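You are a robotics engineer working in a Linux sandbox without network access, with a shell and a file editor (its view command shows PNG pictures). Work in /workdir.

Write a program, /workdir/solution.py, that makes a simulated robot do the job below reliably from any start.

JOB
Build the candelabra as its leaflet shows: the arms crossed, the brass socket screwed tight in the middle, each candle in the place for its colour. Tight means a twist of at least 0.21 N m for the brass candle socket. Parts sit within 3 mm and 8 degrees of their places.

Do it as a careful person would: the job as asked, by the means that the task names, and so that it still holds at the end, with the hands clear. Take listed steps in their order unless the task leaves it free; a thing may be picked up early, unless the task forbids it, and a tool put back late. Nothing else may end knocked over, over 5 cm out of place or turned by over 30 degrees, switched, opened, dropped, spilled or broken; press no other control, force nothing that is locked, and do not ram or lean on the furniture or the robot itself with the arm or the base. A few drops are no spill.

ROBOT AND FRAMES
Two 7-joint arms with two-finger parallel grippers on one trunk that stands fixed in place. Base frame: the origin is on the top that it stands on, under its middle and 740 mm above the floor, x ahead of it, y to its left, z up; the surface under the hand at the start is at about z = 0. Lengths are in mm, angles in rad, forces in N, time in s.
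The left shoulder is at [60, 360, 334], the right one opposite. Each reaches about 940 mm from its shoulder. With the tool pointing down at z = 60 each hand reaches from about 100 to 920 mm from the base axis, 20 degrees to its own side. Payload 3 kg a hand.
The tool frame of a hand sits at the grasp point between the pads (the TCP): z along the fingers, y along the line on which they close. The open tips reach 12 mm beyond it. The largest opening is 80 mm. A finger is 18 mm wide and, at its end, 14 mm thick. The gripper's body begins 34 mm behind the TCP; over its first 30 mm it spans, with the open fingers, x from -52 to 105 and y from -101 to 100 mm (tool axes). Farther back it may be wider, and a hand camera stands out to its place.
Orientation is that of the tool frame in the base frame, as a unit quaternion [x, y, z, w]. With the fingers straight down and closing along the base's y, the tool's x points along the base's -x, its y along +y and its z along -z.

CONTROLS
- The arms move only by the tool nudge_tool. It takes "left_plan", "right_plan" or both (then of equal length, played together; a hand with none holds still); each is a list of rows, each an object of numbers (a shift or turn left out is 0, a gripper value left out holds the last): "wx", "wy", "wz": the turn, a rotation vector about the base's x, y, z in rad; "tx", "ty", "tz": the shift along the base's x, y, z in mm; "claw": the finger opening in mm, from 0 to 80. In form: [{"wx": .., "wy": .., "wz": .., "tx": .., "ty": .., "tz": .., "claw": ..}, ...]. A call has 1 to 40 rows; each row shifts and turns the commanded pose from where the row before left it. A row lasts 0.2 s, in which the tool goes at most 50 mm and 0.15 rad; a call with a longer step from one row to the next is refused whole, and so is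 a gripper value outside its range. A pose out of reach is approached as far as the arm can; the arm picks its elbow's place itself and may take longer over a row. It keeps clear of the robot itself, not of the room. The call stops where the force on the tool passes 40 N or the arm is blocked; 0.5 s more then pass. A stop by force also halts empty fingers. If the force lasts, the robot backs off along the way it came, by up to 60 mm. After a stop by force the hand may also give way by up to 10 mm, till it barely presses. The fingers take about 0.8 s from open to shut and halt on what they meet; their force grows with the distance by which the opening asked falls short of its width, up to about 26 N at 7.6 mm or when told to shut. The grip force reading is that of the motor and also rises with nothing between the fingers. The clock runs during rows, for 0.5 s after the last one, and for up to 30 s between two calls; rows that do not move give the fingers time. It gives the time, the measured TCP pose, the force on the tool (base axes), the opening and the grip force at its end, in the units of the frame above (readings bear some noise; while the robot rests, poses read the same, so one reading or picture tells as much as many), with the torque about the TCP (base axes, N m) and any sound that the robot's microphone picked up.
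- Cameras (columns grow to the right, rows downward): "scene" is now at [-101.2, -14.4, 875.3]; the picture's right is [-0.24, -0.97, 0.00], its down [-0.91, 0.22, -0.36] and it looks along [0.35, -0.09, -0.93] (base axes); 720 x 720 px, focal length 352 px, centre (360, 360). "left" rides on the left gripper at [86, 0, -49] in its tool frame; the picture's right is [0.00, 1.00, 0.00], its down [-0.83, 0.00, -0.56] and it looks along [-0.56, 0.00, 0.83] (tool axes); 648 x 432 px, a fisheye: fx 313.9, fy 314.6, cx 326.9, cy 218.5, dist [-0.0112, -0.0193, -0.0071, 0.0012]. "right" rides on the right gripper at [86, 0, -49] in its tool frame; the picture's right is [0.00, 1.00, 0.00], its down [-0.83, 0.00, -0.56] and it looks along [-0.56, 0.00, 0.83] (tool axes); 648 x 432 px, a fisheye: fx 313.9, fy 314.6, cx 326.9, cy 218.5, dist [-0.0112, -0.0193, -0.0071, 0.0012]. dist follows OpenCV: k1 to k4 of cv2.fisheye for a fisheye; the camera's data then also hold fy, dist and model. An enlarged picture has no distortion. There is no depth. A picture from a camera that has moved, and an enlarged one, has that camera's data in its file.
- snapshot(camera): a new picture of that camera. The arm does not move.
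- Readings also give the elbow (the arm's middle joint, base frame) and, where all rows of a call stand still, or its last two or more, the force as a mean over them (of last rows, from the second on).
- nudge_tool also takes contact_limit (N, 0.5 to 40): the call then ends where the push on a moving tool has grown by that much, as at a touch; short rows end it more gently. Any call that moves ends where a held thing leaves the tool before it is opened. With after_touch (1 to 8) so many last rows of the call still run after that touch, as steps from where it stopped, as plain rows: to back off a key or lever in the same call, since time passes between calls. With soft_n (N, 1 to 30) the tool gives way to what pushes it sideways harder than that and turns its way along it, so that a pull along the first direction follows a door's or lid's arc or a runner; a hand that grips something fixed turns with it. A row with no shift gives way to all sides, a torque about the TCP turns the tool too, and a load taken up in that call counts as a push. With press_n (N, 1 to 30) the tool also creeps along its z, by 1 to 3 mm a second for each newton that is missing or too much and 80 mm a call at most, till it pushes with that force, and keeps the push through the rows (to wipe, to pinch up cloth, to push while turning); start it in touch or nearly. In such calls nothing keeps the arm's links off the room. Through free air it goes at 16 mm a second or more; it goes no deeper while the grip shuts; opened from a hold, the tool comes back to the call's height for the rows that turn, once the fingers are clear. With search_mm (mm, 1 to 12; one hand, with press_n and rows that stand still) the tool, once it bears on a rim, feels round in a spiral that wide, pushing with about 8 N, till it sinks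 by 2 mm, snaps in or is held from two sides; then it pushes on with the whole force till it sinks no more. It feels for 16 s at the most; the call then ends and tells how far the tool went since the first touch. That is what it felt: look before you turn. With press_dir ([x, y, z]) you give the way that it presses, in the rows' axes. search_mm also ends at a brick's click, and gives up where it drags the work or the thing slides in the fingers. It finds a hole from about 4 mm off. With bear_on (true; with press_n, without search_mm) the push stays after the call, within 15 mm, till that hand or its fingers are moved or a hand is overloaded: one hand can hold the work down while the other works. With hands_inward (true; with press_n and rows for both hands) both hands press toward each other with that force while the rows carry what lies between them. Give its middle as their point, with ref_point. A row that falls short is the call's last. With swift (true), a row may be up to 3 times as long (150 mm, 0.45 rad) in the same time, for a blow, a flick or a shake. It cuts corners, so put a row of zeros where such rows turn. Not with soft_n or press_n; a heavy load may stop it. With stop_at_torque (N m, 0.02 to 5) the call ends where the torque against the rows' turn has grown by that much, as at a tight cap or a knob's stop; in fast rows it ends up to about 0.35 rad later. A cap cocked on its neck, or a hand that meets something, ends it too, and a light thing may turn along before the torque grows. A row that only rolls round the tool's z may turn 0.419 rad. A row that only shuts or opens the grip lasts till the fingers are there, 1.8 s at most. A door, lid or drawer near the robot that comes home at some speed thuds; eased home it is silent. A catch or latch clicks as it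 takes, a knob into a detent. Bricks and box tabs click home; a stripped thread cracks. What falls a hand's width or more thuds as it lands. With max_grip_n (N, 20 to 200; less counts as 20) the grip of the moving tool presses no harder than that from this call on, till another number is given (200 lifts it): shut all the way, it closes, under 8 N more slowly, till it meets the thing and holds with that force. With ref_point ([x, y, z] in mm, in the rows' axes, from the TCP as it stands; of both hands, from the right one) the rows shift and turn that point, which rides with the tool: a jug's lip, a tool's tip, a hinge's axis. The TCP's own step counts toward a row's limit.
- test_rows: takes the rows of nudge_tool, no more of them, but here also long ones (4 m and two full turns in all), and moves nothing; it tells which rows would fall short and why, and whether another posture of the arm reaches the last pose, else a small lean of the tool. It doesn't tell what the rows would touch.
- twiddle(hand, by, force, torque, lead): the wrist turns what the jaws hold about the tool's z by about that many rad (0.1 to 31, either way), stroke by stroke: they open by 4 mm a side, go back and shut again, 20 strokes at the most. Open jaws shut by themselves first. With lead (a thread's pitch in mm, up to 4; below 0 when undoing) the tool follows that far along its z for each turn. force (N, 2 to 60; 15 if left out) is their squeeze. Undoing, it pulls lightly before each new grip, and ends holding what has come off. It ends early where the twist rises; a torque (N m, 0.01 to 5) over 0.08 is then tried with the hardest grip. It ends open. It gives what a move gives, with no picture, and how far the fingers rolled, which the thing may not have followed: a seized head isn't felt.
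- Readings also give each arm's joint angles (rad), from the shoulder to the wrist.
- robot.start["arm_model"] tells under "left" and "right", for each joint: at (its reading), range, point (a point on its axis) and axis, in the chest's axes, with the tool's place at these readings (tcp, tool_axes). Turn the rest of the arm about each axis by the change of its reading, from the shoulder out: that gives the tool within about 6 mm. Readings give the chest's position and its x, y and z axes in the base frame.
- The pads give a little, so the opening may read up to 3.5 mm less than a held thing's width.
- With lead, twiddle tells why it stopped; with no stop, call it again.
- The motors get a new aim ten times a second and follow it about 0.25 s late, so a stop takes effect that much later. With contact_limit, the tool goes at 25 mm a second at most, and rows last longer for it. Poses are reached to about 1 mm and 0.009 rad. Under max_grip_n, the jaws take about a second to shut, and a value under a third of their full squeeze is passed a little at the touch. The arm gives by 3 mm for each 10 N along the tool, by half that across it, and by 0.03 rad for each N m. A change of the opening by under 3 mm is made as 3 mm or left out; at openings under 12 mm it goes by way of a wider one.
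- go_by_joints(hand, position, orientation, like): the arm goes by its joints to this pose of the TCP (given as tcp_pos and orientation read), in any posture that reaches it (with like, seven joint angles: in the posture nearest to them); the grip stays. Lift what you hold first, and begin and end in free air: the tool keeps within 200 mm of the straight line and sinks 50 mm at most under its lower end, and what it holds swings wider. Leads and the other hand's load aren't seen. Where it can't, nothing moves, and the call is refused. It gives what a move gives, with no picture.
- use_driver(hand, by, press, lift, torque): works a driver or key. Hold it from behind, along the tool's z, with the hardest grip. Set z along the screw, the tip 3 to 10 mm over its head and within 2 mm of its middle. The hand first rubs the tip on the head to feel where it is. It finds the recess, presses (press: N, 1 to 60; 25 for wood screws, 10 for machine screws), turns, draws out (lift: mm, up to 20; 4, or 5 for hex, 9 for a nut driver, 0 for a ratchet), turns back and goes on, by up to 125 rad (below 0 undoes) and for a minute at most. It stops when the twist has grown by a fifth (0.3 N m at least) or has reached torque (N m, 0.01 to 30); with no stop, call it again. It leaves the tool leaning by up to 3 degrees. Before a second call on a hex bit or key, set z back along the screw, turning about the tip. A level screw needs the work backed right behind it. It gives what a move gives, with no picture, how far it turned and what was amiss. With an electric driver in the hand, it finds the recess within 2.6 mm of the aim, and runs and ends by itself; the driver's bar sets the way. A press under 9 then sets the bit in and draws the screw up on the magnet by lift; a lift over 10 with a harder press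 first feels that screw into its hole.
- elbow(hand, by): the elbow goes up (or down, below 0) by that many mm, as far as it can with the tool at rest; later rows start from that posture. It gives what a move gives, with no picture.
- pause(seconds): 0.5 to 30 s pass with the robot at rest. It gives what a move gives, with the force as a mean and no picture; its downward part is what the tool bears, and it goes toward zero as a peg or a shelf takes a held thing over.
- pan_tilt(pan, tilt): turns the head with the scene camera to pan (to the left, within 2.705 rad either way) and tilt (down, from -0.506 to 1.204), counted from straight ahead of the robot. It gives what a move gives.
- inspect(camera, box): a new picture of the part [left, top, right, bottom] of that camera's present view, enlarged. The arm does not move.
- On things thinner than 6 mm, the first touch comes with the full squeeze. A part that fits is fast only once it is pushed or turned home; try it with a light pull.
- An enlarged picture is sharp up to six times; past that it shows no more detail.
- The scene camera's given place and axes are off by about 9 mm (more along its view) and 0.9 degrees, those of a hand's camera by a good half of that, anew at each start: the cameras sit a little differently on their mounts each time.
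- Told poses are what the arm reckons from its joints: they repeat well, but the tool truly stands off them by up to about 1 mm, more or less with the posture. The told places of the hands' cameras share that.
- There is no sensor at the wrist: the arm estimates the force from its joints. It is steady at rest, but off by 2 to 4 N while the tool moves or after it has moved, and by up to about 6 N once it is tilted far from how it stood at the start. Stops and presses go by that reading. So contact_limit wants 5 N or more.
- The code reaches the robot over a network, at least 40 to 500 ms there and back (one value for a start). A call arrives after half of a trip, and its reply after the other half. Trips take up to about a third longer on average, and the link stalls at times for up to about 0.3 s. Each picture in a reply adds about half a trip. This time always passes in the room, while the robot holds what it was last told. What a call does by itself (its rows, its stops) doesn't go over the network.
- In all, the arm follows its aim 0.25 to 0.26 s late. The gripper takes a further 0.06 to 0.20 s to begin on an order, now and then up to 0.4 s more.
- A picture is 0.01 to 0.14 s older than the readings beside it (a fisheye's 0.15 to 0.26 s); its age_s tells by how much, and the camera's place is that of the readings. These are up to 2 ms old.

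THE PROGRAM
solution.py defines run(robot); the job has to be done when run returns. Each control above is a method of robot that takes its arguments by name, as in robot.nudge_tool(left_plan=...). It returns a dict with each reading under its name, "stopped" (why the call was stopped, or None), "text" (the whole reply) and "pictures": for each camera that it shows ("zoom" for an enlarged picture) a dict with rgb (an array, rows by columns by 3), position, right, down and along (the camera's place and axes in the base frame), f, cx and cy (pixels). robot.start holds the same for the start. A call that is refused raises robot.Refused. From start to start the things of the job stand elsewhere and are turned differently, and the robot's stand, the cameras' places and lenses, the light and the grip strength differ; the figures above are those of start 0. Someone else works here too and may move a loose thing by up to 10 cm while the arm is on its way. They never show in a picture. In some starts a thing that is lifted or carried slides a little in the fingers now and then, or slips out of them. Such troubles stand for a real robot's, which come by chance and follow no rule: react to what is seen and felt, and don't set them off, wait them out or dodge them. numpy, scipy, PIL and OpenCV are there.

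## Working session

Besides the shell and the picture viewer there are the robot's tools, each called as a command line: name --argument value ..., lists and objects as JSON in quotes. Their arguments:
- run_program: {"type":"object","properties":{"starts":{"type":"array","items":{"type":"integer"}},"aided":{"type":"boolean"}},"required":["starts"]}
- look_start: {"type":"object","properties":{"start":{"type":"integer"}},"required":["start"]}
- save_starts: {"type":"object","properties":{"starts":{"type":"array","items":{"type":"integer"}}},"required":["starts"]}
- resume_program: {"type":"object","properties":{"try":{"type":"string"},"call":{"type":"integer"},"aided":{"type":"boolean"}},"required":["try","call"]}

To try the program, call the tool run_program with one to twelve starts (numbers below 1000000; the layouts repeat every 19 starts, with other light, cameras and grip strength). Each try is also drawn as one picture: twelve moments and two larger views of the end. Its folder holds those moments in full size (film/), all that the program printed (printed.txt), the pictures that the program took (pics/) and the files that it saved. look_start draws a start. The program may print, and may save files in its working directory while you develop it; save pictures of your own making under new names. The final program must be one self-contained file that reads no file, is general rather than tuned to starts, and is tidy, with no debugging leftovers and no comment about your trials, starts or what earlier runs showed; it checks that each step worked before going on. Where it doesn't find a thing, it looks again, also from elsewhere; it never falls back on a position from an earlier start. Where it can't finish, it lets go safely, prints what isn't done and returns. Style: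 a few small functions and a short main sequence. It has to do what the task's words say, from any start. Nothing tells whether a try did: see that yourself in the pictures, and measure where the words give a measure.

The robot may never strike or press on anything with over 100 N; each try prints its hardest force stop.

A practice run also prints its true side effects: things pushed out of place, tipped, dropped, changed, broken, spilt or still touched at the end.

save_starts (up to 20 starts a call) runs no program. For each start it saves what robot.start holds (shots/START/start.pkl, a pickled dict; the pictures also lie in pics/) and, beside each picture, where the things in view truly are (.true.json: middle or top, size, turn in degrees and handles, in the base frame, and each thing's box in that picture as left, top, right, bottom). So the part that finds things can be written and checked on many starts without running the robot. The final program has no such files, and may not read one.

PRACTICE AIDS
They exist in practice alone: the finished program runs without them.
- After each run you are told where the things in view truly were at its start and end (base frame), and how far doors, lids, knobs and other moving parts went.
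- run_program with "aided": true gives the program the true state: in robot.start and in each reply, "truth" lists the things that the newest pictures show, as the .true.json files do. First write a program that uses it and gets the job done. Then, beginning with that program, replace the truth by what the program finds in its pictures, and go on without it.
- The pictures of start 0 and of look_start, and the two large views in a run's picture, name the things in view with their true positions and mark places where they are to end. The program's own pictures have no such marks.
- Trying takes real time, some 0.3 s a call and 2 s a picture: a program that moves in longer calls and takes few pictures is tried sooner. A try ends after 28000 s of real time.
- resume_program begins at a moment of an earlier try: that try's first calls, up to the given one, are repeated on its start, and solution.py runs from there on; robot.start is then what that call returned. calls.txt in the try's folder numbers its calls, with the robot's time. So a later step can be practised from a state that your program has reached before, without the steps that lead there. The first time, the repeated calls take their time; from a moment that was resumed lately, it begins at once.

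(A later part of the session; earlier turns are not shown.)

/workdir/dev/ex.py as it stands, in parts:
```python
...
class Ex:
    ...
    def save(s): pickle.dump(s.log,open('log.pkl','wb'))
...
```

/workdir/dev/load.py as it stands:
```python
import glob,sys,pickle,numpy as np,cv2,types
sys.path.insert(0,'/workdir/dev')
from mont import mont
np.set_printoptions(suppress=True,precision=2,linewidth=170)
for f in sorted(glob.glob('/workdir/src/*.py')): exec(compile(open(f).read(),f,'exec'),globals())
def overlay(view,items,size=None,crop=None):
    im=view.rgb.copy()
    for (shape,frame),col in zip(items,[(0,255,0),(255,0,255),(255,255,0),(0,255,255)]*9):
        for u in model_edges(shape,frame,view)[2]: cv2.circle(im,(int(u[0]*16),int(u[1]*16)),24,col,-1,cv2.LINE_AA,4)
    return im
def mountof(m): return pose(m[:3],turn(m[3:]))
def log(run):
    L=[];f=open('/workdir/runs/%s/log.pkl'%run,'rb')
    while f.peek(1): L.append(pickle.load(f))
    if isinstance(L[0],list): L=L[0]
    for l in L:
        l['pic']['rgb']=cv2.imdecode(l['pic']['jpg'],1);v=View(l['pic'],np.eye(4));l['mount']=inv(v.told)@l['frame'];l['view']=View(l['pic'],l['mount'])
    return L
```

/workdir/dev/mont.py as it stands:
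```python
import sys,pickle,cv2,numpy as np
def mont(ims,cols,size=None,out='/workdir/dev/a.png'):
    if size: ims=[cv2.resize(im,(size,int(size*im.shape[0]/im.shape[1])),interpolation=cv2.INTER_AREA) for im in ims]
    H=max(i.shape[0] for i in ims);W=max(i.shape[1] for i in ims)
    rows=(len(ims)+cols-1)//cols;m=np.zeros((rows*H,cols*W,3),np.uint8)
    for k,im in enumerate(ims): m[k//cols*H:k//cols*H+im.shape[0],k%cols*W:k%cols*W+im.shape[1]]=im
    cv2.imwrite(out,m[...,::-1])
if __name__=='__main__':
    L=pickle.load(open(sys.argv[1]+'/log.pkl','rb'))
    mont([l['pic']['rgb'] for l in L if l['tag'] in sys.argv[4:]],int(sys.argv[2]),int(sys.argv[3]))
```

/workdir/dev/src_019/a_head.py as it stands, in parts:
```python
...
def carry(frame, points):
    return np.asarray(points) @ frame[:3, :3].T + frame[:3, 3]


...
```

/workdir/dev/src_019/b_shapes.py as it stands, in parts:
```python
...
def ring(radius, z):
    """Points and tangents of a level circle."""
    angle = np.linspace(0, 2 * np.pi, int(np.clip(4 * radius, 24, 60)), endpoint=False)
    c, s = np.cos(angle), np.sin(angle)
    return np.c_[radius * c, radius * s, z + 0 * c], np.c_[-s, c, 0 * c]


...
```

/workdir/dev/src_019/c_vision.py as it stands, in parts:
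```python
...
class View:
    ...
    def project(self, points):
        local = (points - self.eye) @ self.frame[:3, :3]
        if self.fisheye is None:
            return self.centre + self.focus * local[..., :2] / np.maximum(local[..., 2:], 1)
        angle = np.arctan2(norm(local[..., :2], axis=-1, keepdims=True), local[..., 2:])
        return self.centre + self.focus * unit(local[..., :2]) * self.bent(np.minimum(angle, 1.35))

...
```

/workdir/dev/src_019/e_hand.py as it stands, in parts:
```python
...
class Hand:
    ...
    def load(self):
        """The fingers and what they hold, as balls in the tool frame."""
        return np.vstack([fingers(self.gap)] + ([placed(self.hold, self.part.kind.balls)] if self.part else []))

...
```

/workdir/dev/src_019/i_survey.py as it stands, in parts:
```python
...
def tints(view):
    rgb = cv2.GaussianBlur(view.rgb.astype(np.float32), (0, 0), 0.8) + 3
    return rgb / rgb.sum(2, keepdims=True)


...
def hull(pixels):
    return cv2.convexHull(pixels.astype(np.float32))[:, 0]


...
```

run_program --starts '[0,1,2,3,4,5,6,7,8,9,10,11]'

```text
start 0: the program ran to its end; ended at 22 s after 304 calls; force stops 0; side effects: none; picture: runs/020_start0/film.png
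truly, at the start (base frame, mm): candelabra foot middle [365.0, -228.0, 67.0], turned -72.0 degrees; long wooden bead middle [294.0, 277.0, 17.0], turned -40.0 degrees; long candle arm middle [254.0, 0.0, 13.0], turned -6.0 degrees; round wooden bead middle [251.0, -154.0, 13.0], turned 72.0 degrees; short candle arm middle [567.0, 180.0, 13.0], turned -128.0 degrees; brass collar middle [514.0, -45.0, 6.0], turned -167.0 degrees; drip pan middle [179.0, -148.0, 5.0], turned 23.0 degrees; drip pan middle [204.0, -335.0, 5.0], turned 81.0 degrees; silver candle socket middle [576.0, -143.0, 20.0], turned 11.0 degrees; drip pan middle [285.0, -600.0, 5.0], turned 72.0 degrees; silver candle socket middle [429.0, -392.0, 20.0], turned -42.0 degrees; silver candle socket middle [331.0, -403.0, 20.0], turned 121.0 degrees; drip pan middle [177.0, -228.0, 5.0], turned -89.0 degrees; red dinner candle middle [452.0, 149.0, 50.0], turned -97.0 degrees; cream dinner candle middle [464.0, 240.0, 50.0], turned -97.0 degrees; cream dinner candle middle [446.0, 104.0, 50.0], turned -97.0 degrees
truly, at the end (base frame, mm): candelabra foot middle [365.0, -228.0, 67.0], turned -72.0 degrees; long wooden bead middle [294.0, 277.0, 17.0], turned -40.0 degrees; long candle arm middle [254.0, 0.0, 13.0], turned -6.0 degrees; round wooden bead middle [251.0, -154.0, 13.0], turned 72.0 degrees; short candle arm middle [567.0, 180.0, 13.0], turned -128.0 degrees; brass collar middle [514.0, -45.0, 6.0], turned -167.0 degrees; drip pan middle [179.0, -148.0, 5.0], turned 23.0 degrees; drip pan middle [204.0, -335.0, 5.0], turned 81.0 degrees; silver candle socket middle [576.0, -143.0, 20.0], turned 11.0 degrees; silver candle socket middle [429.0, -392.0, 20.0], turned -42.0 degrees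; silver candle socket middle [331.0, -403.0, 20.0], turned 121.0 degrees; drip pan middle [177.0, -228.0, 5.0], turned -89.0 degrees; red dinner candle middle [452.0, 149.0, 50.0], turned -97.0 degrees; cream dinner candle middle [464.0, 240.0, 50.0], turned -97.0 degrees; cream dinner candle middle [446.0, 104.0, 50.0], turned -97.0 degrees; orange dinner candle middle [458.0, 195.0, 50.0], turned -97.0 degrees

start 1: the program ran to its end; ended at 33 s after 307 calls; force stops 0; side effects: none; picture: runs/020_start1/film.png
truly, at the start (base frame, mm): candelabra foot middle [407.0, 101.0, 67.0], turned 93.0 degrees; long wooden bead middle [133.0, 183.0, 17.0], turned -16.0 degrees; long candle arm middle [179.0, 511.0, 13.0], turned 127.0 degrees; round wooden bead middle [354.0, 332.0, 13.0], turned -71.0 degrees; short candle arm middle [302.0, 474.0, 13.0], turned 95.0 degrees; brass collar middle [278.0, 296.0, 6.0], turned -131.0 degrees; drip pan middle [278.0, 65.0, 5.0], turned -89.0 degrees; drip pan middle [385.0, -33.0, 5.0], turned -79.0 degrees; silver candle socket middle [245.0, 241.0, 20.0], turned -89.0 degrees; drip pan middle [77.0, 74.0, 5.0], turned -98.0 degrees; silver candle socket middle [340.0, -98.0, 20.0], turned 57.0 degrees; drip pan middle [171.0, 60.0, 5.0], turned 158.0 degrees; silver candle socket middle [145.0, -118.0, 20.0], turned -47.0 degrees; drip pan middle [285.0, -172.0, 5.0], turned -156.0 degrees; silver candle socket middle [267.0, -255.0, 20.0], turned -140.0 degrees; red dinner candle middle [420.0, 511.0, 50.0], turned -93.0 degrees
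truly, at the end (base frame, mm): candelabra foot middle [407.0, 101.0, 67.0], turned 93.0 degrees; long wooden bead middle [133.0, 183.0, 17.0], turned -16.0 degrees; long candle arm middle [179.0, 511.0, 13.0], turned 127.0 degrees; round wooden bead middle [354.0, 332.0, 13.0], turned -71.0 degrees; short candle arm middle [302.0, 474.0, 13.0], turned 95.0 degrees; brass collar middle [278.0, 296.0, 6.0], turned -131.0 degrees; drip pan middle [278.0, 65.0, 5.0], turned -89.0 degrees; drip pan middle [385.0, -33.0, 5.0], turned -79.0 degrees; silver candle socket middle [245.0, 241.0, 20.0], turned -89.0 degrees; drip pan middle [77.0, 74.0, 5.0], turned -98.0 degrees; silver candle socket middle [340.0, -98.0, 20.0], turned 57.0 degrees; drip pan middle [171.0, 60.0, 5.0], turned 158.0 degrees; silver candle socket middle [145.0, -118.0, 20.0], turned -47.0 degrees; drip pan middle [285.0, -172.0, 5.0], turned -156.0 degrees; silver candle socket middle [267.0, -255.0, 20.0], turned -140.0 degrees; red dinner candle middle [420.0, 511.0, 50.0], turned -93.0 degrees

start 2: the program ran to its end; ended at 57 s after 307 calls; force stops 0; side effects: none; picture: runs/020_start2/film.png
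truly, at the start (base frame, mm): candelabra foot middle [361.0, 15.0, 67.0], turned -72.0 degrees; long wooden bead middle [320.0, 259.0, 17.0], turned 73.0 degrees; long candle arm middle [220.0, 166.0, 13.0], turned -70.0 degrees; round wooden bead middle [471.0, 466.0, 13.0], turned 156.0 degrees; short candle arm middle [574.0, 236.0, 13.0], turned -101.0 degrees; drip pan middle [337.0, 183.0, 5.0], turned 59.0 degrees; drip pan middle [372.0, -367.0, 5.0], turned 177.0 degrees; silver candle socket middle [544.0, 60.0, 20.0], turned -82.0 degrees; drip pan middle [76.0, -180.0, 5.0], turned 46.0 degrees; silver candle socket middle [297.0, -170.0, 20.0], turned -38.0 degrees; drip pan middle [160.0, 1.0, 5.0], turned -96.0 degrees; silver candle socket middle [279.0, -250.0, 20.0], turned 140.0 degrees; drip pan middle [155.0, -91.0, 5.0], turned -85.0 degrees; silver candle socket middle [291.0, -304.0, 20.0], turned 171.0 degrees; red dinner candle middle [440.0, 250.0, 50.0], turned -83.0 degrees; cream dinner candle middle [429.0, 342.0, 50.0], turned -83.0 degrees
truly, at the end (base frame, mm): candelabra foot middle [361.0, 15.0, 67.0], turned -72.0 degrees; long wooden bead middle [320.0, 259.0, 17.0], turned 73.0 degrees; long candle arm middle [220.0, 166.0, 13.0], turned -70.0 degrees; round wooden bead middle [471.0, 466.0, 13.0], turned 156.0 degrees; short candle arm middle [574.0, 236.0, 13.0], turned -101.0 degrees; drip pan middle [337.0, 183.0, 5.0], turned 59.0 degrees; drip pan middle [372.0, -367.0, 5.0], turned 177.0 degrees; silver candle socket middle [544.0, 60.0, 20.0], turned -82.0 degrees; drip pan middle [76.0, -180.0, 5.0], turned 46.0 degrees; silver candle socket middle [297.0, -170.0, 20.0], turned -38.0 degrees; drip pan middle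 [160.0, 1.0, 5.0], turned -96.0 degrees; silver candle socket middle [279.0, -250.0, 20.0], turned 140.0 degrees; drip pan middle [155.0, -91.0, 5.0], turned -85.0 degrees; silver candle socket middle [291.0, -304.0, 20.0], turned 171.0 degrees; red dinner candle middle [440.0, 250.0, 50.0], turned -83.0 degrees; cream dinner candle middle [429.0, 342.0, 50.0], turned -83.0 degrees

start 3: the program ran to its end; ended at 29 s after 306 calls; force stops 0; side effects: none; picture: runs/020_start3/film.png
truly, at the start (base frame, mm): candelabra foot middle [220.0, 60.0, 67.0], turned 41.0 degrees; long wooden bead middle [568.0, 483.0, 17.0], turned -45.0 degrees; long candle arm middle [167.0, 333.0, 13.0], turned -100.0 degrees; round wooden bead middle [623.0, 391.0, 13.0], turned 2.0 degrees; short candle arm middle [288.0, 239.0, 13.0], turned 57.0 degrees; brass collar middle [374.0, 447.0, 6.0], turned 157.0 degrees; drip pan middle [336.0, -378.0, 5.0], turned 172.0 degrees; drip pan middle [348.0, -37.0, 5.0], turned 154.0 degrees; silver candle socket middle [423.0, 8.0, 20.0], turned -30.0 degrees; drip pan middle [518.0, 63.0, 5.0], turned -38.0 degrees; silver candle socket middle [363.0, -218.0, 20.0], turned 36.0 degrees; drip pan middle [147.0, -100.0, 5.0], turned 179.0 degrees; silver candle socket middle [213.0, -297.0, 20.0], turned 75.0 degrees; drip pan middle [109.0, -233.0, 5.0], turned -85.0 degrees; silver candle socket middle [460.0, -253.0, 20.0], turned -161.0 degrees; red dinner candle middle [459.0, 307.0, 50.0], turned -88.0 degrees
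truly, at the end (base frame, mm): candelabra foot middle [220.0, 60.0, 67.0], turned 41.0 degrees; long wooden bead middle [568.0, 483.0, 17.0], turned -45.0 degrees; long candle arm middle [167.0, 333.0, 13.0], turned -100.0 degrees; round wooden bead middle [623.0, 391.0, 13.0], turned 2.0 degrees; short candle arm middle [288.0, 239.0, 13.0], turned 57.0 degrees; brass collar middle [374.0, 447.0, 6.0], turned 157.0 degrees; drip pan middle [336.0, -378.0, 5.0], turned 172.0 degrees; drip pan middle [348.0, -37.0, 5.0], turned 154.0 degrees; silver candle socket middle [423.0, 8.0, 20.0], turned -30.0 degrees; drip pan middle [518.0, 63.0, 5.0], turned -38.0 degrees; silver candle socket middle [363.0, -218.0, 20.0], turned 36.0 degrees; drip pan middle [147.0, -100.0, 5.0], turned 179.0 degrees; silver candle socket middle [213.0, -297.0, 20.0], turned 75.0 degrees; drip pan middle [109.0, -233.0, 5.0], turned -85.0 degrees; silver candle socket middle [460.0, -253.0, 20.0], turned -161.0 degrees; red dinner candle middle [459.0, 307.0, 50.0], turned -88.0 degrees

start 4: the program ran to its end; ended at 70 s after 304 calls; force stops 0; side effects: none; picture: runs/020_start4/film.png
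truly, at the start (base frame, mm): candelabra foot middle [546.0, -77.0, 67.0], turned 93.0 degrees; long wooden bead middle [566.0, 175.0, 17.0], turned -135.0 degrees; long candle arm middle [173.0, 4.0, 13.0], turned -83.0 degrees; round wooden bead middle [200.0, -154.0, 13.0], turned -93.0 degrees; short candle arm middle [320.0, 298.0, 13.0], turned 99.0 degrees; brass collar middle [393.0, 304.0, 6.0], turned 145.0 degrees; drip pan middle [263.0, -22.0, 5.0], turned 30.0 degrees; drip pan middle [281.0, -383.0, 5.0], turned 166.0 degrees; silver candle socket middle [279.0, -118.0, 20.0], turned -169.0 degrees; silver candle socket middle [324.0, -308.0, 20.0], turned -177.0 degrees; drip pan middle [408.0, -172.0, 5.0], turned 102.0 degrees; silver candle socket middle [438.0, -377.0, 20.0], turned 24.0 degrees; drip pan middle [396.0, -444.0, 5.0], turned 119.0 degrees; silver candle socket middle [294.0, -517.0, 20.0], turned 74.0 degrees; red dinner candle middle [411.0, 82.0, 50.0], turned -108.0 degrees; cream dinner candle middle [439.0, 170.0, 50.0], turned -108.0 degrees
truly, at the end (base frame, mm): candelabra foot middle [546.0, -77.0, 67.0], turned 93.0 degrees; long wooden bead middle [566.0, 175.0, 17.0], turned -135.0 degrees; long candle arm middle [173.0, 4.0, 13.0], turned -83.0 degrees; round wooden bead middle [200.0, -154.0, 13.0], turned -93.0 degrees; short candle arm middle [320.0, 298.0, 13.0], turned 99.0 degrees; brass collar middle [393.0, 304.0, 6.0], turned 145.0 degrees; drip pan middle [263.0, -22.0, 5.0], turned 30.0 degrees; drip pan middle [281.0, -383.0, 5.0], turned 166.0 degrees; silver candle socket middle [279.0, -118.0, 20.0], turned -169.0 degrees; silver candle socket middle [324.0, -308.0, 20.0], turned -177.0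 degrees; drip pan middle [408.0, -172.0, 5.0], turned 102.0 degrees; silver candle socket middle [438.0, -377.0, 20.0], turned 24.0 degrees; drip pan middle [396.0, -444.0, 5.0], turned 119.0 degrees; red dinner candle middle [411.0, 82.0, 50.0], turned -108.0 degrees; cream dinner candle middle [439.0, 170.0, 50.0], turned -108.0 degrees; cream dinner candle middle [397.0, 38.0, 50.0], turned -108.0 degrees

start 5: the program ran to its end; ended at 164 s after 304 calls; force stops 0; side effects: none; picture: runs/020_start5/film.png
truly, at the start (base frame, mm): candelabra foot middle [310.0, -223.0, 67.0], turned 175.0 degrees; long wooden bead middle [397.0, -42.0, 17.0], turned -47.0 degrees; long candle arm middle [204.0, 241.0, 13.0], turned 68.0 degrees; round wooden bead middle [287.0, 18.0, 13.0], turned 27.0 degrees; short candle arm middle [335.0, 203.0, 13.0], turned -89.0 degrees; brass collar middle [536.0, 255.0, 6.0], turned -158.0 degrees; drip pan middle [204.0, 23.0, 5.0], turned 132.0 degrees; drip pan middle [338.0, -337.0, 5.0], turned -38.0 degrees; silver candle socket middle [191.0, -224.0, 20.0], turned 36.0 degrees; drip pan middle [316.0, -493.0, 5.0], turned 88.0 degrees; silver candle socket middle [439.0, -282.0, 20.0], turned 134.0 degrees; drip pan middle [497.0, -77.0, 5.0], turned -148.0 degrees; silver candle socket middle [466.0, -368.0, 20.0], turned -91.0 degrees; drip pan middle [222.0, -62.0, 5.0], turned 103.0 degrees; silver candle socket middle [347.0, -564.0, 20.0], turned 95.0 degrees; red dinner candle middle [464.0, 109.0, 50.0], turned -82.0 degrees
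truly, at the end (base frame, mm): candelabra foot middle [310.0, -223.0, 67.0], turned 175.0 degrees; long wooden bead middle [397.0, -42.0, 17.0], turned -47.0 degrees; long candle arm middle [204.0, 241.0, 13.0], turned 68.0 degrees; round wooden bead middle [287.0, 18.0, 13.0], turned 27.0 degrees; short candle arm middle [335.0, 203.0, 13.0], turned -89.0 degrees; brass collar middle [536.0, 255.0, 6.0], turned -158.0 degrees; drip pan middle [204.0, 23.0, 5.0], turned 132.0 degrees; drip pan middle [338.0, -337.0, 5.0], turned -38.0 degrees; silver candle socket middle [191.0, -224.0, 20.0], turned 36.0 degrees; silver candle socket middle [439.0, -282.0, 20.0], turned 134.0 degrees; drip pan middle [497.0, -77.0, 5.0], turned -148.0 degrees; silver candle socket middle [466.0, -368.0, 20.0], turned -91.0 degrees; drip pan middle [222.0, -62.0, 5.0], turned 103.0 degrees; silver candle socket middle [347.0, -564.0, 20.0], turned 95.0 degrees; red dinner candle middle [464.0, 109.0, 50.0], turned -82.0 degrees; cream dinner candle middle [451.0, 200.0, 50.0], turned -82.0 degrees

start 6: the program ran to its end; ended at 90 s after 306 calls; force stops 0; side effects: none; picture: runs/020_start6/film.png
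truly, at the start (base frame, mm): candelabra foot middle [269.0, -85.0, 67.0], turned 73.0 degrees; long wooden bead middle [242.0, 87.0, 17.0], turned -32.0 degrees; long candle arm middle [190.0, 231.0, 13.0], turned -175.0 degrees; round wooden bead middle [610.0, 111.0, 13.0], turned 123.0 degrees; short candle arm middle [540.0, -131.0, 13.0], turned 35.0 degrees; brass collar middle [464.0, 332.0, 6.0], turned 45.0 degrees; drip pan middle [339.0, -196.0, 5.0], turned 179.0 degrees; drip pan middle [263.0, -366.0, 5.0], turned -129.0 degrees; silver candle socket middle [392.0, -56.0, 20.0], turned 21.0 degrees; drip pan middle [174.0, -251.0, 5.0], turned -174.0 degrees; silver candle socket middle [410.0, -411.0, 20.0], turned -6.0 degrees; drip pan middle [339.0, -491.0, 5.0], turned 20.0 degrees; silver candle socket middle [440.0, -474.0, 20.0], turned 134.0 degrees; drip pan middle [309.0, -270.0, 5.0], turned 35.0 degrees; silver candle socket middle [332.0, -636.0, 20.0], turned 59.0 degrees; red dinner candle middle [450.0, 150.0, 50.0], turned -90.0 degrees
truly, at the end (base frame, mm): candelabra foot middle [269.0, -85.0, 67.0], turned 73.0 degrees; long wooden bead middle [242.0, 87.0, 17.0], turned -32.0 degrees; long candle arm middle [190.0, 231.0, 13.0], turned -175.0 degrees; round wooden bead middle [610.0, 111.0, 13.0], turned 123.0 degrees; short candle arm middle [540.0, -131.0, 13.0], turned 35.0 degrees; brass collar middle [464.0, 332.0, 6.0], turned 45.0 degrees; drip pan middle [339.0, -196.0, 5.0], turned 179.0 degrees; drip pan middle [263.0, -366.0, 5.0], turned -129.0 degrees; silver candle socket middle [392.0, -56.0, 20.0], turned 21.0 degrees; drip pan middle [174.0, -251.0, 5.0], turned -174.0 degrees; silver candle socket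 middle [410.0, -411.0, 20.0], turned -6.0 degrees; drip pan middle [339.0, -491.0, 5.0], turned 20.0 degrees; silver candle socket middle [440.0, -474.0, 20.0], turned 134.0 degrees; drip pan middle [309.0, -270.0, 5.0], turned 35.0 degrees; silver candle socket middle [332.0, -636.0, 20.0], turned 59.0 degrees; red dinner candle middle [450.0, 150.0, 50.0], turned -90.0 degrees

start 7: the program ran to its end; ended at 120 s after 307 calls; force stops 0; side effects: none; picture: runs/020_start7/film.png
truly, at the start (base frame, mm): candelabra foot middle [365.0, 103.0, 67.0], turned 117.0 degrees; long wooden bead middle [399.0, -33.0, 17.0], turned 132.0 degrees; long candle arm middle [56.0, 178.0, 13.0], turned 138.0 degrees; round wooden bead middle [415.0, 500.0, 13.0], turned 94.0 degrees; short candle arm middle [243.0, 331.0, 13.0], turned -96.0 degrees; brass collar middle [486.0, 72.0, 6.0], turned -79.0 degrees; drip pan middle [123.0, -80.0, 5.0], turned -88.0 degrees; drip pan middle [413.0, -370.0, 5.0], turned -53.0 degrees; silver candle socket middle [474.0, -12.0, 20.0], turned -84.0 degrees; drip pan middle [150.0, -260.0, 5.0], turned 99.0 degrees; silver candle socket middle [321.0, -141.0, 20.0], turned 19.0 degrees; drip pan middle [314.0, -412.0, 5.0], turned 6.0 degrees; silver candle socket middle [332.0, -235.0, 20.0], turned -146.0 degrees; drip pan middle [266.0, -47.0, 5.0], turned -70.0 degrees; silver candle socket middle [338.0, -321.0, 20.0], turned 105.0 degrees; red dinner candle middle [500.0, 339.0, 50.0], turned -92.0 degrees
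truly, at the end (base frame, mm): candelabra foot middle [365.0, 103.0, 67.0], turned 117.0 degrees; long wooden bead middle [399.0, -33.0, 17.0], turned 132.0 degrees; long candle arm middle [56.0, 178.0, 13.0], turned 138.0 degrees; round wooden bead middle [415.0, 500.0, 13.0], turned 94.0 degrees; short candle arm middle [243.0, 331.0, 13.0], turned -96.0 degrees; brass collar middle [486.0, 72.0, 6.0], turned -79.0 degrees; drip pan middle [123.0, -80.0, 5.0], turned -88.0 degrees; drip pan middle [413.0, -370.0, 5.0], turned -53.0 degrees; silver candle socket middle [474.0, -12.0, 20.0], turned -84.0 degrees; drip pan middle [150.0, -260.0, 5.0], turned 99.0 degrees; silver candle socket middle [321.0, -141.0, 20.0], turned 19.0 degrees; drip pan middle [314.0, -412.0, 5.0], turned 6.0 degrees; silver candle socket middle [332.0, -235.0, 20.0], turned -146.0 degrees; drip pan middle [266.0, -47.0, 5.0], turned -70.0 degrees; silver candle socket middle [338.0, -321.0, 20.0], turned 105.0 degrees; red dinner candle middle [500.0, 339.0, 50.0], turned -92.0 degrees

start 8: the program ran to its end; ended at 79 s after 304 calls; force stops 0; side effects: none; picture: runs/020_start8/film.png
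truly, at the start (base frame, mm): candelabra foot middle [239.0, -11.0, 67.0], turned 158.0 degrees; long wooden bead middle [166.0, 295.0, 17.0], turned 46.0 degrees; long candle arm middle [487.0, 60.0, 13.0], turned 66.0 degrees; round wooden bead middle [6.0, 88.0, 13.0], turned 103.0 degrees; short candle arm middle [249.0, 159.0, 13.0], turned -100.0 degrees; brass collar middle [119.0, 113.0, 6.0], turned -40.0 degrees; drip pan middle [86.0, -64.0, 5.0], turned 30.0 degrees; silver candle socket middle [335.0, -234.0, 20.0], turned 179.0 degrees; drip pan middle [230.0, -407.0, 5.0], turned 59.0 degrees; silver candle socket middle [401.0, -281.0, 20.0], turned 79.0 degrees; drip pan middle [137.0, -199.0, 5.0], turned -10.0 degrees; silver candle socket middle [314.0, -312.0, 20.0], turned 87.0 degrees; drip pan middle [231.0, -307.0, 5.0], turned 77.0 degrees; silver candle socket middle [406.0, -425.0, 20.0], turned -135.0 degrees; red dinner candle middle [345.0, 204.0, 50.0], turned -102.0 degrees; cream dinner candle middle [365.0, 293.0, 50.0], turned -102.0 degrees
truly, at the end (base frame, mm): candelabra foot middle [239.0, -11.0, 67.0], turned 158.0 degrees; long wooden bead middle [166.0, 295.0, 17.0], turned 46.0 degrees; long candle arm middle [487.0, 60.0, 13.0], turned 66.0 degrees; round wooden bead middle [6.0, 88.0, 13.0], turned 103.0 degrees; short candle arm middle [249.0, 159.0, 13.0], turned -100.0 degrees; brass collar middle [119.0, 113.0, 6.0], turned -40.0 degrees; drip pan middle [86.0, -64.0, 5.0], turned 30.0 degrees; silver candle socket middle [335.0, -234.0, 20.0], turned 179.0 degrees; drip pan middle [230.0, -407.0, 5.0], turned 59.0 degrees; silver candle socket middle [401.0, -281.0, 20.0], turned 79.0 degrees; drip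 pan middle [137.0, -199.0, 5.0], turned -10.0 degrees; silver candle socket middle [314.0, -312.0, 20.0], turned 87.0 degrees; drip pan middle [231.0, -307.0, 5.0], turned 77.0 degrees; silver candle socket middle [406.0, -425.0, 20.0], turned -135.0 degrees; red dinner candle middle [345.0, 204.0, 50.0], turned -102.0 degrees; cream dinner candle middle [365.0, 293.0, 50.0], turned -102.0 degrees

start 9: the program ran to its end; ended at 49 s after 304 calls; force stops 0; side effects: none; picture: runs/020_start9/film.png
truly, at the start (base frame, mm): candelabra foot middle [196.0, -2.0, 67.0], turned 162.0 degrees; long wooden bead middle [222.0, -129.0, 17.0], turned 122.0 degrees; long candle arm middle [74.0, 171.0, 13.0], turned 145.0 degrees; round wooden bead middle [553.0, 350.0, 13.0], turned -132.0 degrees; short candle arm middle [537.0, 49.0, 13.0], turned -4.0 degrees; brass collar middle [539.0, 123.0, 6.0], turned -4.0 degrees; drip pan middle [153.0, -187.0, 5.0], turned -70.0 degrees; silver candle socket middle [401.0, -134.0, 20.0], turned 19.0 degrees; drip pan middle [305.0, -514.0, 5.0], turned 2.0 degrees; silver candle socket middle [315.0, -333.0, 20.0], turned -65.0 degrees; drip pan middle [229.0, -195.0, 5.0], turned 5.0 degrees; silver candle socket middle [264.0, -277.0, 20.0], turned -119.0 degrees; drip pan middle [320.0, -149.0, 5.0], turned -59.0 degrees; silver candle socket middle [295.0, -391.0, 20.0], turned 39.0 degrees; red dinner candle middle [350.0, 255.0, 50.0], turned -89.0 degrees; cream dinner candle middle [349.0, 347.0, 50.0], turned -89.0 degrees
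truly, at the end (base frame, mm): candelabra foot middle [196.0, -2.0, 67.0], turned 162.0 degrees; long wooden bead middle [222.0, -129.0, 17.0], turned 122.0 degrees; long candle arm middle [74.0, 171.0, 13.0], turned 145.0 degrees; round wooden bead middle [553.0, 350.0, 13.0], turned -132.0 degrees; short candle arm middle [537.0, 49.0, 13.0], turned -4.0 degrees; brass collar middle [539.0, 123.0, 6.0], turned -4.0 degrees; drip pan middle [153.0, -187.0, 5.0], turned -70.0 degrees; silver candle socket middle [401.0, -134.0, 20.0], turned 19.0 degrees; silver candle socket middle [315.0, -333.0, 20.0], turned -65.0 degrees; drip pan middle [229.0, -195.0, 5.0], turned 5.0 degrees; silver candle socket middle [264.0, -277.0, 20.0], turned -119.0 degrees; drip pan middle [320.0, -149.0, 5.0], turned -59.0 degrees; silver candle socket middle [295.0, -391.0, 20.0], turned 39.0 degrees; red dinner candle middle [350.0, 255.0, 50.0], turned -89.0 degrees; cream dinner candle middle [349.0, 347.0, 50.0], turned -89.0 degrees; cream dinner candle middle [351.0, 209.0, 50.0], turned -89.0 degrees

start 10: the program ran to its end; ended at 73 s after 304 calls; force stops 0; side effects: none; picture: runs/020_start10/film.png
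truly, at the start (base frame, mm): candelabra foot middle [196.0, -193.0, 67.0], turned 143.0 degrees; long wooden bead middle [232.0, -58.0, 17.0], turned -106.0 degrees; long candle arm middle [255.0, 130.0, 13.0], turned -90.0 degrees; round wooden bead middle [481.0, -185.0, 13.0], turned -56.0 degrees; short candle arm middle [333.0, 88.0, 13.0], turned -63.0 degrees; brass collar middle [356.0, 287.0, 6.0], turned -176.0 degrees; drip pan middle [147.0, -40.0, 5.0], turned 32.0 degrees; drip pan middle [384.0, -580.0, 5.0], turned -179.0 degrees; silver candle socket middle [453.0, -85.0, 20.0], turned -113.0 degrees; silver candle socket middle [320.0, -213.0, 20.0], turned -158.0 degrees; drip pan middle [390.0, -280.0, 5.0], turned -90.0 degrees; silver candle socket middle [265.0, -413.0, 20.0], turned -157.0 degrees; drip pan middle [408.0, -175.0, 5.0], turned 170.0 degrees; silver candle socket middle [441.0, -491.0, 20.0], turned 79.0 degrees; red dinner candle middle [450.0, 114.0, 50.0], turned -85.0 degrees; cream dinner candle middle [443.0, 205.0, 50.0], turned -85.0 degrees
truly, at the end (base frame, mm): candelabra foot middle [196.0, -193.0, 67.0], turned 143.0 degrees; long wooden bead middle [232.0, -58.0, 17.0], turned -106.0 degrees; long candle arm middle [255.0, 130.0, 13.0], turned -90.0 degrees; round wooden bead middle [481.0, -185.0, 13.0], turned -56.0 degrees; short candle arm middle [333.0, 88.0, 13.0], turned -63.0 degrees; brass collar middle [356.0, 287.0, 6.0], turned -176.0 degrees; drip pan middle [147.0, -40.0, 5.0], turned 32.0 degrees; drip pan middle [384.0, -580.0, 5.0], turned -179.0 degrees; silver candle socket middle [453.0, -85.0, 20.0], turned -113.0 degrees; silver candle socket middle [320.0, -213.0, 20.0], turned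 -158.0 degrees; drip pan middle [390.0, -280.0, 5.0], turned -90.0 degrees; drip pan middle [408.0, -175.0, 5.0], turned 170.0 degrees; silver candle socket middle [441.0, -491.0, 20.0], turned 79.0 degrees; red dinner candle middle [450.0, 114.0, 50.0], turned -85.0 degrees; cream dinner candle middle [443.0, 205.0, 50.0], turned -85.0 degrees; cream dinner candle middle [454.0, 68.0, 50.0], turned -85.0 degrees

start 11: the program ran to its end; ended at 41 s after 304 calls; force stops 0; side effects: none; picture: runs/020_start11/film.png
truly, at the start (base frame, mm): candelabra foot middle [273.0, -45.0, 67.0], turned -3.0 degrees; long wooden bead middle [448.0, 0.0, 17.0], turned 0.0 degrees; long candle arm middle [219.0, 331.0, 13.0], turned -55.0 degrees; round wooden bead middle [555.0, 372.0, 13.0], turned -116.0 degrees; short candle arm middle [140.0, 27.0, 13.0], turned 82.0 degrees; brass collar middle [522.0, 254.0, 6.0], turned -144.0 degrees; drip pan middle [151.0, -164.0, 5.0], turned -72.0 degrees; drip pan middle [251.0, -494.0, 5.0], turned -53.0 degrees; silver candle socket middle [538.0, -62.0, 20.0], turned 92.0 degrees; drip pan middle [190.0, -246.0, 5.0], turned -86.0 degrees; silver candle socket middle [364.0, -290.0, 20.0], turned 55.0 degrees; drip pan middle [421.0, -146.0, 5.0], turned -75.0 degrees; silver candle socket middle [425.0, -363.0, 20.0], turned 126.0 degrees; drip pan middle [339.0, -212.0, 5.0], turned -139.0 degrees; silver candle socket middle [376.0, -433.0, 20.0], turned -83.0 degrees; red dinner candle middle [421.0, 244.0, 50.0], turned -103.0 degrees
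truly, at the end (base frame, mm): candelabra foot middle [273.0, -45.0, 67.0], turned -3.0 degrees; long wooden bead middle [448.0, 0.0, 17.0], turned 0.0 degrees; long candle arm middle [219.0, 331.0, 13.0], turned -55.0 degrees; round wooden bead middle [555.0, 372.0, 13.0], turned -116.0 degrees; short candle arm middle [140.0, 27.0, 13.0], turned 82.0 degrees; brass collar middle [522.0, 254.0, 6.0], turned -144.0 degrees; drip pan middle [151.0, -164.0, 5.0], turned -72.0 degrees; silver candle socket middle [538.0, -62.0, 20.0], turned 92.0 degrees; drip pan middle [190.0, -246.0, 5.0], turned -86.0 degrees; silver candle socket middle [364.0, -290.0, 20.0], turned 55.0 degrees; drip pan middle [421.0, -146.0, 5.0], turned -75.0 degrees; silver candle socket middle [425.0, -363.0, 20.0], turned 126.0 degrees; drip pan middle [339.0, -212.0, 5.0], turned -139.0 degrees; silver candle socket middle [376.0, -433.0, 20.0], turned -83.0 degrees; red dinner candle middle [421.0, 244.0, 50.0], turned -103.0 degrees; cream dinner candle middle [442.0, 334.0, 50.0], turned -103.0 degrees
```

```bash
cd /workdir/dev; cat > t31.py <<'E'
from load import *
O=[];X=[]
for k in range(12):
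    o,t=pickle.load(open('/workdir/runs/020_start%d/oracle.pkl'%k,'rb'));O+=o;X+=t
O=np.array(O)
if __name__=='__main__':
  for side in(0,1):
    print('side',side)
    for base,ts in((0,(-.5,-.7,-.9,-1.,-1.1)),(np.pi,(0,.25,.4,.5,.6))):
      for t in ts:
        s='t %4.2f '%t
        for phi in np.radians([-100,-70,-35,0,35,70,100]):
            v=[O[(O[:,0]==side)&np.isclose(O[:,1],phi)&np.isclose(O[:,2],base+off)&np.isclose(O[:,3],t),4] for off in(-1,-.5,0,.5,1)]
            if len(v[0]): s+=' | '+' '.join('%3d'%x[0] for x in v)
        print(s)
E
python t31.py
```

```text
side 0
t -0.50  | 187 149 153 153 153 | 151 153 155 149 157 | 153 157 159 155 163 | 159 161 165 159 167 | 165 163 167 163 165 | 167 163 167 165 163 | 165 159 165 163 189
t -0.70  | 183 141 131 131 143 | 145 135 135 133 147 | 141 139 139 137 155 | 147 143 145 143 159 | 155 147 147 147 157 | 157 147 147 147 153 | 159 143 143 145 185
t -0.90  | 177 133 111 115 133 | 139 117 113 115 139 | 133 121 119 121 145 | 139 125 123 127 149 | 145 129 127 129 147 | 149 129 127 129 145 | 149 127 213 137 181
t -1.00  | 175 129 101 105 131 | 137 107 103 109 135 | 131 111 109 113 141 | 137 117 113 119 143 | 141 121 115 121 145 | 145 119 115 119 213 | 147 117 213 133 179
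t -1.10  | 173 127  95  95 127 | 135  97  91  99 133 | 129 101  97 103 137 | 133 107 103 109 141 | 139 111 105 111 141 | 141 111 103 109 213 | 143 107 213 129 177
t 0.00  | 195 169 143 143 177 | 173 147 145 147 181 | 177 151 151 153 187 | 183 157 155 157 191 | 189 159 157 157 193 | 191 157 157 159 189 | 189 155 155 177 199
t 0.25  | 191 157 131 133 165 | 161 135 133 135 169 | 163 139 137 139 173 | 169 145 143 145 179 | 175 147 143 147 179 | 179 147 143 147 175 | 177 143 141 161 195
t 0.40  | 189 153 123 125 157 | 153 127 123 127 161 | 157 133 129 133 167 | 163 137 133 137 173 | 169 139 135 139 171 | 171 139 135 139 169 | 171 137 175 155 193
t 0.50  | 187 149 115 119 153 | 149 121 117 121 157 | 151 127 123 125 163 | 157 131 127 131 167 | 163 135 129 133 167 | 167 133 129 133 163 | 167 131 151 151 191
t 0.60  | 183 143 109 113 149 | 147 115 111 115 153 | 147 119 115 121 161 | 153 125 119 125 163 | 159 129 123 127 163 | 163 127 123 127 159 | 161 125 139 147 187
side 1
t -0.50  | 213 213 213 213 213 | 213 213 165 161 165 | 165 163 167 163 167 | 167 163 167 163 213 | 167 159 165 213 213
t -0.70  | 213 213 213 213 213 | 213 213 145 143 157 | 155 147 147 147 159 | 159 147 147 209 153 | 157 143 213 145 213
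t -0.90  | 213 213 213 213 213 | 213 213 123 127 149 | 145 129 127 129 149 | 149 127 127 129 145 | 149 127 213 137 181
t -1.00  | 213 213 213 213 213 | 213 213 213 119 147 | 141 121 115 119 145 | 143 119 115 213 213 | 145 117 213 133 179
t -1.10  | 213 213 213 213 213 | 213 213 213 107 141 | 139 109 105 109 163 | 141 109 105 213 213 | 141 107 213 213 177
t 0.00  | 213 213 213 213 213 | 187 157 155 155 189 | 191 159 157 157 191 | 193 157 157 159 187 | 191 157 155 173 199
t 0.25  | 213 213 213 213 213 | 175 145 143 145 179 | 177 147 145 147 177 | 179 147 145 147 175 | 179 143 141 161 195
t 0.40  | 213 213 213 213 213 | 213 137 133 137 173 | 169 139 135 139 171 | 171 139 135 139 167 | 171 137 133 155 193
t 0.50  | 213 213 213 213 213 | 213 213 127 133 167 | 165 135 129 135 167 | 167 133 129 133 163 | 167 131 127 151 191
t 0.60  | 213 213 213 213 213 | 213 213 121 125 163 | 161 129 123 129 161 | 163 129 123 127 159 | 163 125 213 147 187
```

```bash
cd /workdir; dev/s 019_start32 | head -14; grep "fit locate" runs/019_start32/log.txt | cut -c1-150 | tail -9; cd dev; python - <<'E'
from load import *
L=[l for l in log('019_start32') if l['tag']=='locate'][-8:]
mont([overlay(l['view'],[(ROUND_BEAD.shape,l['T'])]) for l in L[:4]],4,380)
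E
```

```text
71 FILL 0 long bead
113 rehearse [145 -103 0] yaw 0.254 inf
113 rehearse [145 -103 0] yaw 1.825 inf
113 rehearse [350 400 0] yaw 0.000 inf
113 rehearse [430 400 0] yaw 0.000 inf
113 rehearse [210 -140 0] yaw 0.000 3.60
113 rehearse [510 400 0] yaw 0.000 inf
113 rehearse [390 -60 0] yaw 0.000 1.22
117 TAKE left foot 0 at [145 -103] -> [390 -60 0]
137 rehearse [390 -60 0] yaw 0.413 1.26
137 rehearse [390 -60 0] yaw 1.984 1.34
143 TAKE right drip pan 2 at [331 -155] -> [410 -360 0]
163 TAKE left drip pan 2 at [411 -162] -> [430 360 0]
185 TAKE right brass socket 1 at [172 72] -> [350 300 15]
 273  355.8|    fit locate LONG_ARM pic 273 [269.7  118.9    0.11] yaw 1.582 lean 0.000 moved [ 1.07 -0.06  0.11] seen 0.61
 297  384.6|    fit locate ROUND_BEAD pic 297 [287.54 -62.28   0.04] yaw 0.000 lean 0.000 moved [ 0.27 -0.42  0.04] seen 0.30
 317  403.6|    fit locate ROUND_BEAD pic 317 [287.52 -62.22   0.06] yaw -0.000 lean 0.000 moved [ 0.33 -0.7   0.06] seen 0.31
 345  429.2|    fit locate ROUND_BEAD pic 345 [287.66 -62.31   0.01] yaw -0.000 lean 0.000 moved [0.38 0.54 0.01] seen 0.27
 409  498.9|    fit locate ROUND_BEAD pic 409 [287.52 -62.12  -0.04] yaw -0.000 lean 0.000 moved [-0.31 -0.09 -0.04] seen 0.28
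 429  517.4|    fit locate ROUND_BEAD pic 429 [277.43 -58.49   0.01] yaw 0.000 lean 0.000 moved [-9.87  3.26  0.01] seen 0.09
 454  542.7|    fit locate ROUND_BEAD pic 454 [287.77 -62.32   0.03] yaw -0.000 lean 0.000 moved [0.46 0.63 0.03] seen 0.28
 501  596.3|    fit locate ROUND_BEAD pic 501 [289.48 -61.62  -0.1 ] yaw -0.000 lean 0.000 moved [ 1.83  0.22 -0.1 ] seen 0.42
 525  625.3|    fit locate ROUND_BEAD pic 525 [287.58 -62.41   0.12] yaw 0.000 lean 0.000 moved [-0.59 -2.05  0.12] seen 0.37
```

View /workdir/dev/a.png

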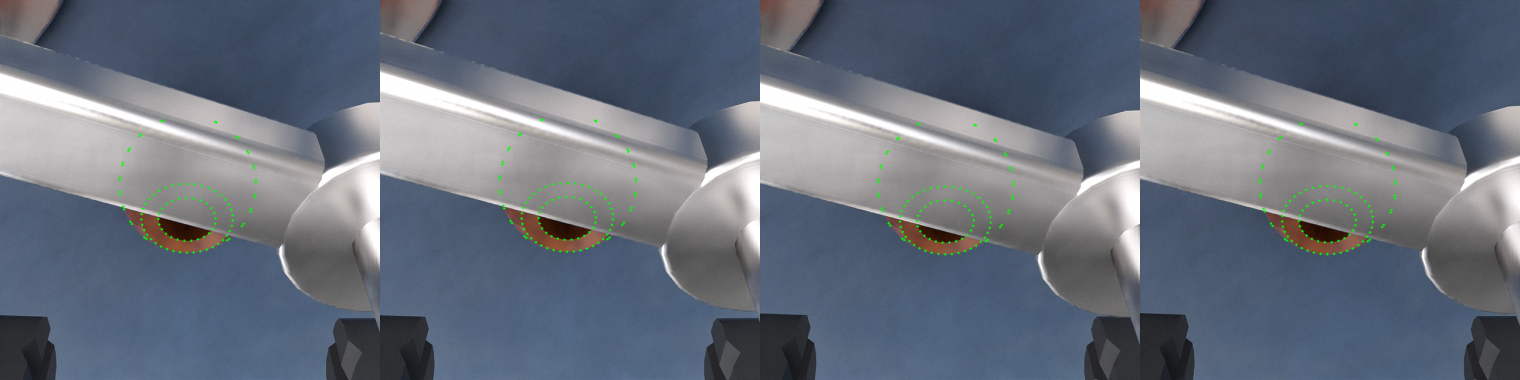

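```bash
cd /workdir; dev/s 019_start36 | sed -n 1,22p; grep -n "TAKE left long arm\|TAKE right long arm" runs/019_start36/log.txt | head -2; grep "tint\|candles_in" runs/019_start27/log.txt | cut -c1-150 | sed 's/  */ /g' | tail -20
```

```text
71 FILL 0 long bead
117 !! could not tell how the foot is turned
124 FILL 0 long bead
132 rehearse [154 -66 0] yaw 0.096 inf
132 rehearse [154 -66 0] yaw 1.667 5.48
132 rehearse [250 -80 0] yaw 0.000 3.29
132 rehearse [250 100 0] yaw 0.000 2.74
136 TAKE left foot 1 at [154 -66] -> [250 100 0]
156 rehearse [250 99 0] yaw 0.550 3.19
156 rehearse [250 99 0] yaw 2.121 2.95
160 TAKE left round bead 3 at [186 185] -> [190 -80 0]
166 !! the round bead is not where it was
172 FILL 0 long bead
181 rehearse [250 99 0] yaw 2.127 3.48
181 rehearse [250 99 0] yaw -2.585 3.08
187 TAKE right round bead 5 at [101 194] -> [270 -100 0]
212 TAKE left drip pan 4 at [196 -288] -> [190 -80 0]
235 !! no way to move the brass socket
239 FILL 0 long bead
280 rehearse [250 101 0] yaw -2.683 2.71
280 rehearse [250 101 0] yaw -1.112 3.13
284 TAKE right brass socket 5 at [315 16] -> [490 60 15]
341: 390  648.7| TAKE left long arm cost 5.5 at [ 68.09 122.54] -> [250.93  99.67  90.  ]
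369: 405  670.6| TAKE left long arm cost 2.8 at [ 64.62 121.79] -> [490. 300.   0.]
 628 602.9| fit candles_in ORANGE pic 628 [324.28 114.13 4.02] yaw 1.360 lean 0.000 moved [-0.37 0.34 -0.98] seen 0.42
 628 602.9| tint [0.54 0.3 0.17]
 628 602.9| fit candles_in ORANGE pic 628 [334.08 159.08 4.32] yaw 1.360 lean 0.000 moved [-0.18 0.31 -0.68] seen 0.60
 628 602.9| tint [0.34 0.34 0.32]
 628 602.9| fit candles_in ORANGE pic 628 [343.96 204.25 4.14] yaw 1.360 lean 0.000 moved [ 0.1 0.49 -0.86] seen 0.45
 628 602.9| tint [0.54 0.22 0.24]
 628 602.9| fit candles_in ORANGE pic 628 [353.36 249.54 4.05] yaw 1.360 lean 0.000 moved [-0.11 0.8 -0.95] seen 0.42
 628 602.9| tint [0.53 0.3 0.17]
 628 602.9| fit candles_in ORANGE pic 628 [362.9 293.7 4.9] yaw 1.360 lean 0.000 moved [-0.18 -0.03 -0.1 ] seen 0.59
 628 602.9| tint [0.34 0.34 0.32]
 916 1078.2| fit candles_in ORANGE pic 916 [325.74 114.39 4.63] yaw 1.354 lean 0.000 moved [ 0.28 -0.15 -0.37] seen 0.31
 916 1078.2| tint [0.55 0.29 0.15]
 916 1078.2| fit candles_in ORANGE pic 916 [335.43 159.65 4.76] yaw 1.354 lean 0.000 moved [ 0.08 0.19 -0.24] seen 0.39
 916 1078.2| tint [0.35 0.34 0.31]
 916 1078.2| fit candles_in ORANGE pic 916 [345.34 205.14 4.91] yaw 1.354 lean 0.000 moved [ 0.11 0.76 -0.09] seen 0.26
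 916 1078.2| tint [0.58 0.2 0.21]
 916 1078.2| fit candles_in ORANGE pic 916 [354.1 247.22 4.97] yaw 1.354 lean 0.000 moved [-1.02 -2.09 -0.03] seen 0.44
 916 1078.2| tint [0.56 0.29 0.15]
 916 1078.2| fit candles_in ORANGE pic 916 [364.61 293.8 4.8 ] yaw 1.354 lean 0.000 moved [-0.39 -0.44 -0.2 ] seen 0.50
 916 1078.2| tint [0.36 0.34 0.31]
```

```bash
cd /workdir/dev; cat > t32.py <<'E'
from load import *
ims=[];R=[]
for run in sorted(glob.glob('/workdir/runs/01[579]_*')):
    run=run.split('/')[-1]
    try: L=[l for l in log(run) if l['tag']=='candles_in']
    except Exception as e: continue
    for n in range(0,len(L),5):
        v=L[n]['view'];s=''
        for l in L[n:n+5]:
            m=cv2.fillConvexPoly(np.zeros(v.rgb.shape[:2],np.uint8),hull(v.project(carry(l['T'],np.vstack([ring(7,80)[0],ring(7,65)[0]])))).astype(np.int32),1)>0
            t=np.median(tints(v)[m],0);R.append((*t,np.median(v.rgb[m].mean(1)),l['seen']))
        if n==0 and len(ims)<4 and run.startswith('019'): ims.append(overlay(v,[(TAPER,l['T']) for l in L[:5]]))
R=np.array(R);np.save('t32.npy',R)
for name,m in(('red',R[:,1]<.23),('orange',(R[:,1]>=.23)&(R[:,0]>.45)),('cream',R[:,0]<=.45)):
    print(name,m.sum());print(np.percentile(R[m],[0,10,50,90,100],axis=0))
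mont(ims,4,380)
E
python t32.py
```

```text
red 82
[[ 0.57  0.19  0.19 51.17  0.23]
 [ 0.58  0.19  0.19 54.7   0.27]
 [ 0.6   0.2   0.2  64.83  0.35]
 [ 0.61  0.2   0.22 82.2   0.42]
 [ 0.62  0.21  0.23 91.33  0.5 ]]
orange 164
[[  0.55   0.28   0.11  80.33   0.25]
 [  0.56   0.29   0.12  86.77   0.29]
 [  0.58   0.29   0.13 100.83   0.34]
 [  0.59   0.3    0.14 124.47   0.42]
 [  0.6    0.31   0.14 141.     0.67]]
cream 164
[[  0.34   0.33   0.29 148.67   0.27]
 [  0.34   0.34   0.29 158.33   0.32]
 [  0.36   0.34   0.3  181.83   0.4 ]
 [  0.37   0.34   0.32 221.8    0.51]
 [  0.37   0.35   0.32 243.33   0.6 ]]
```

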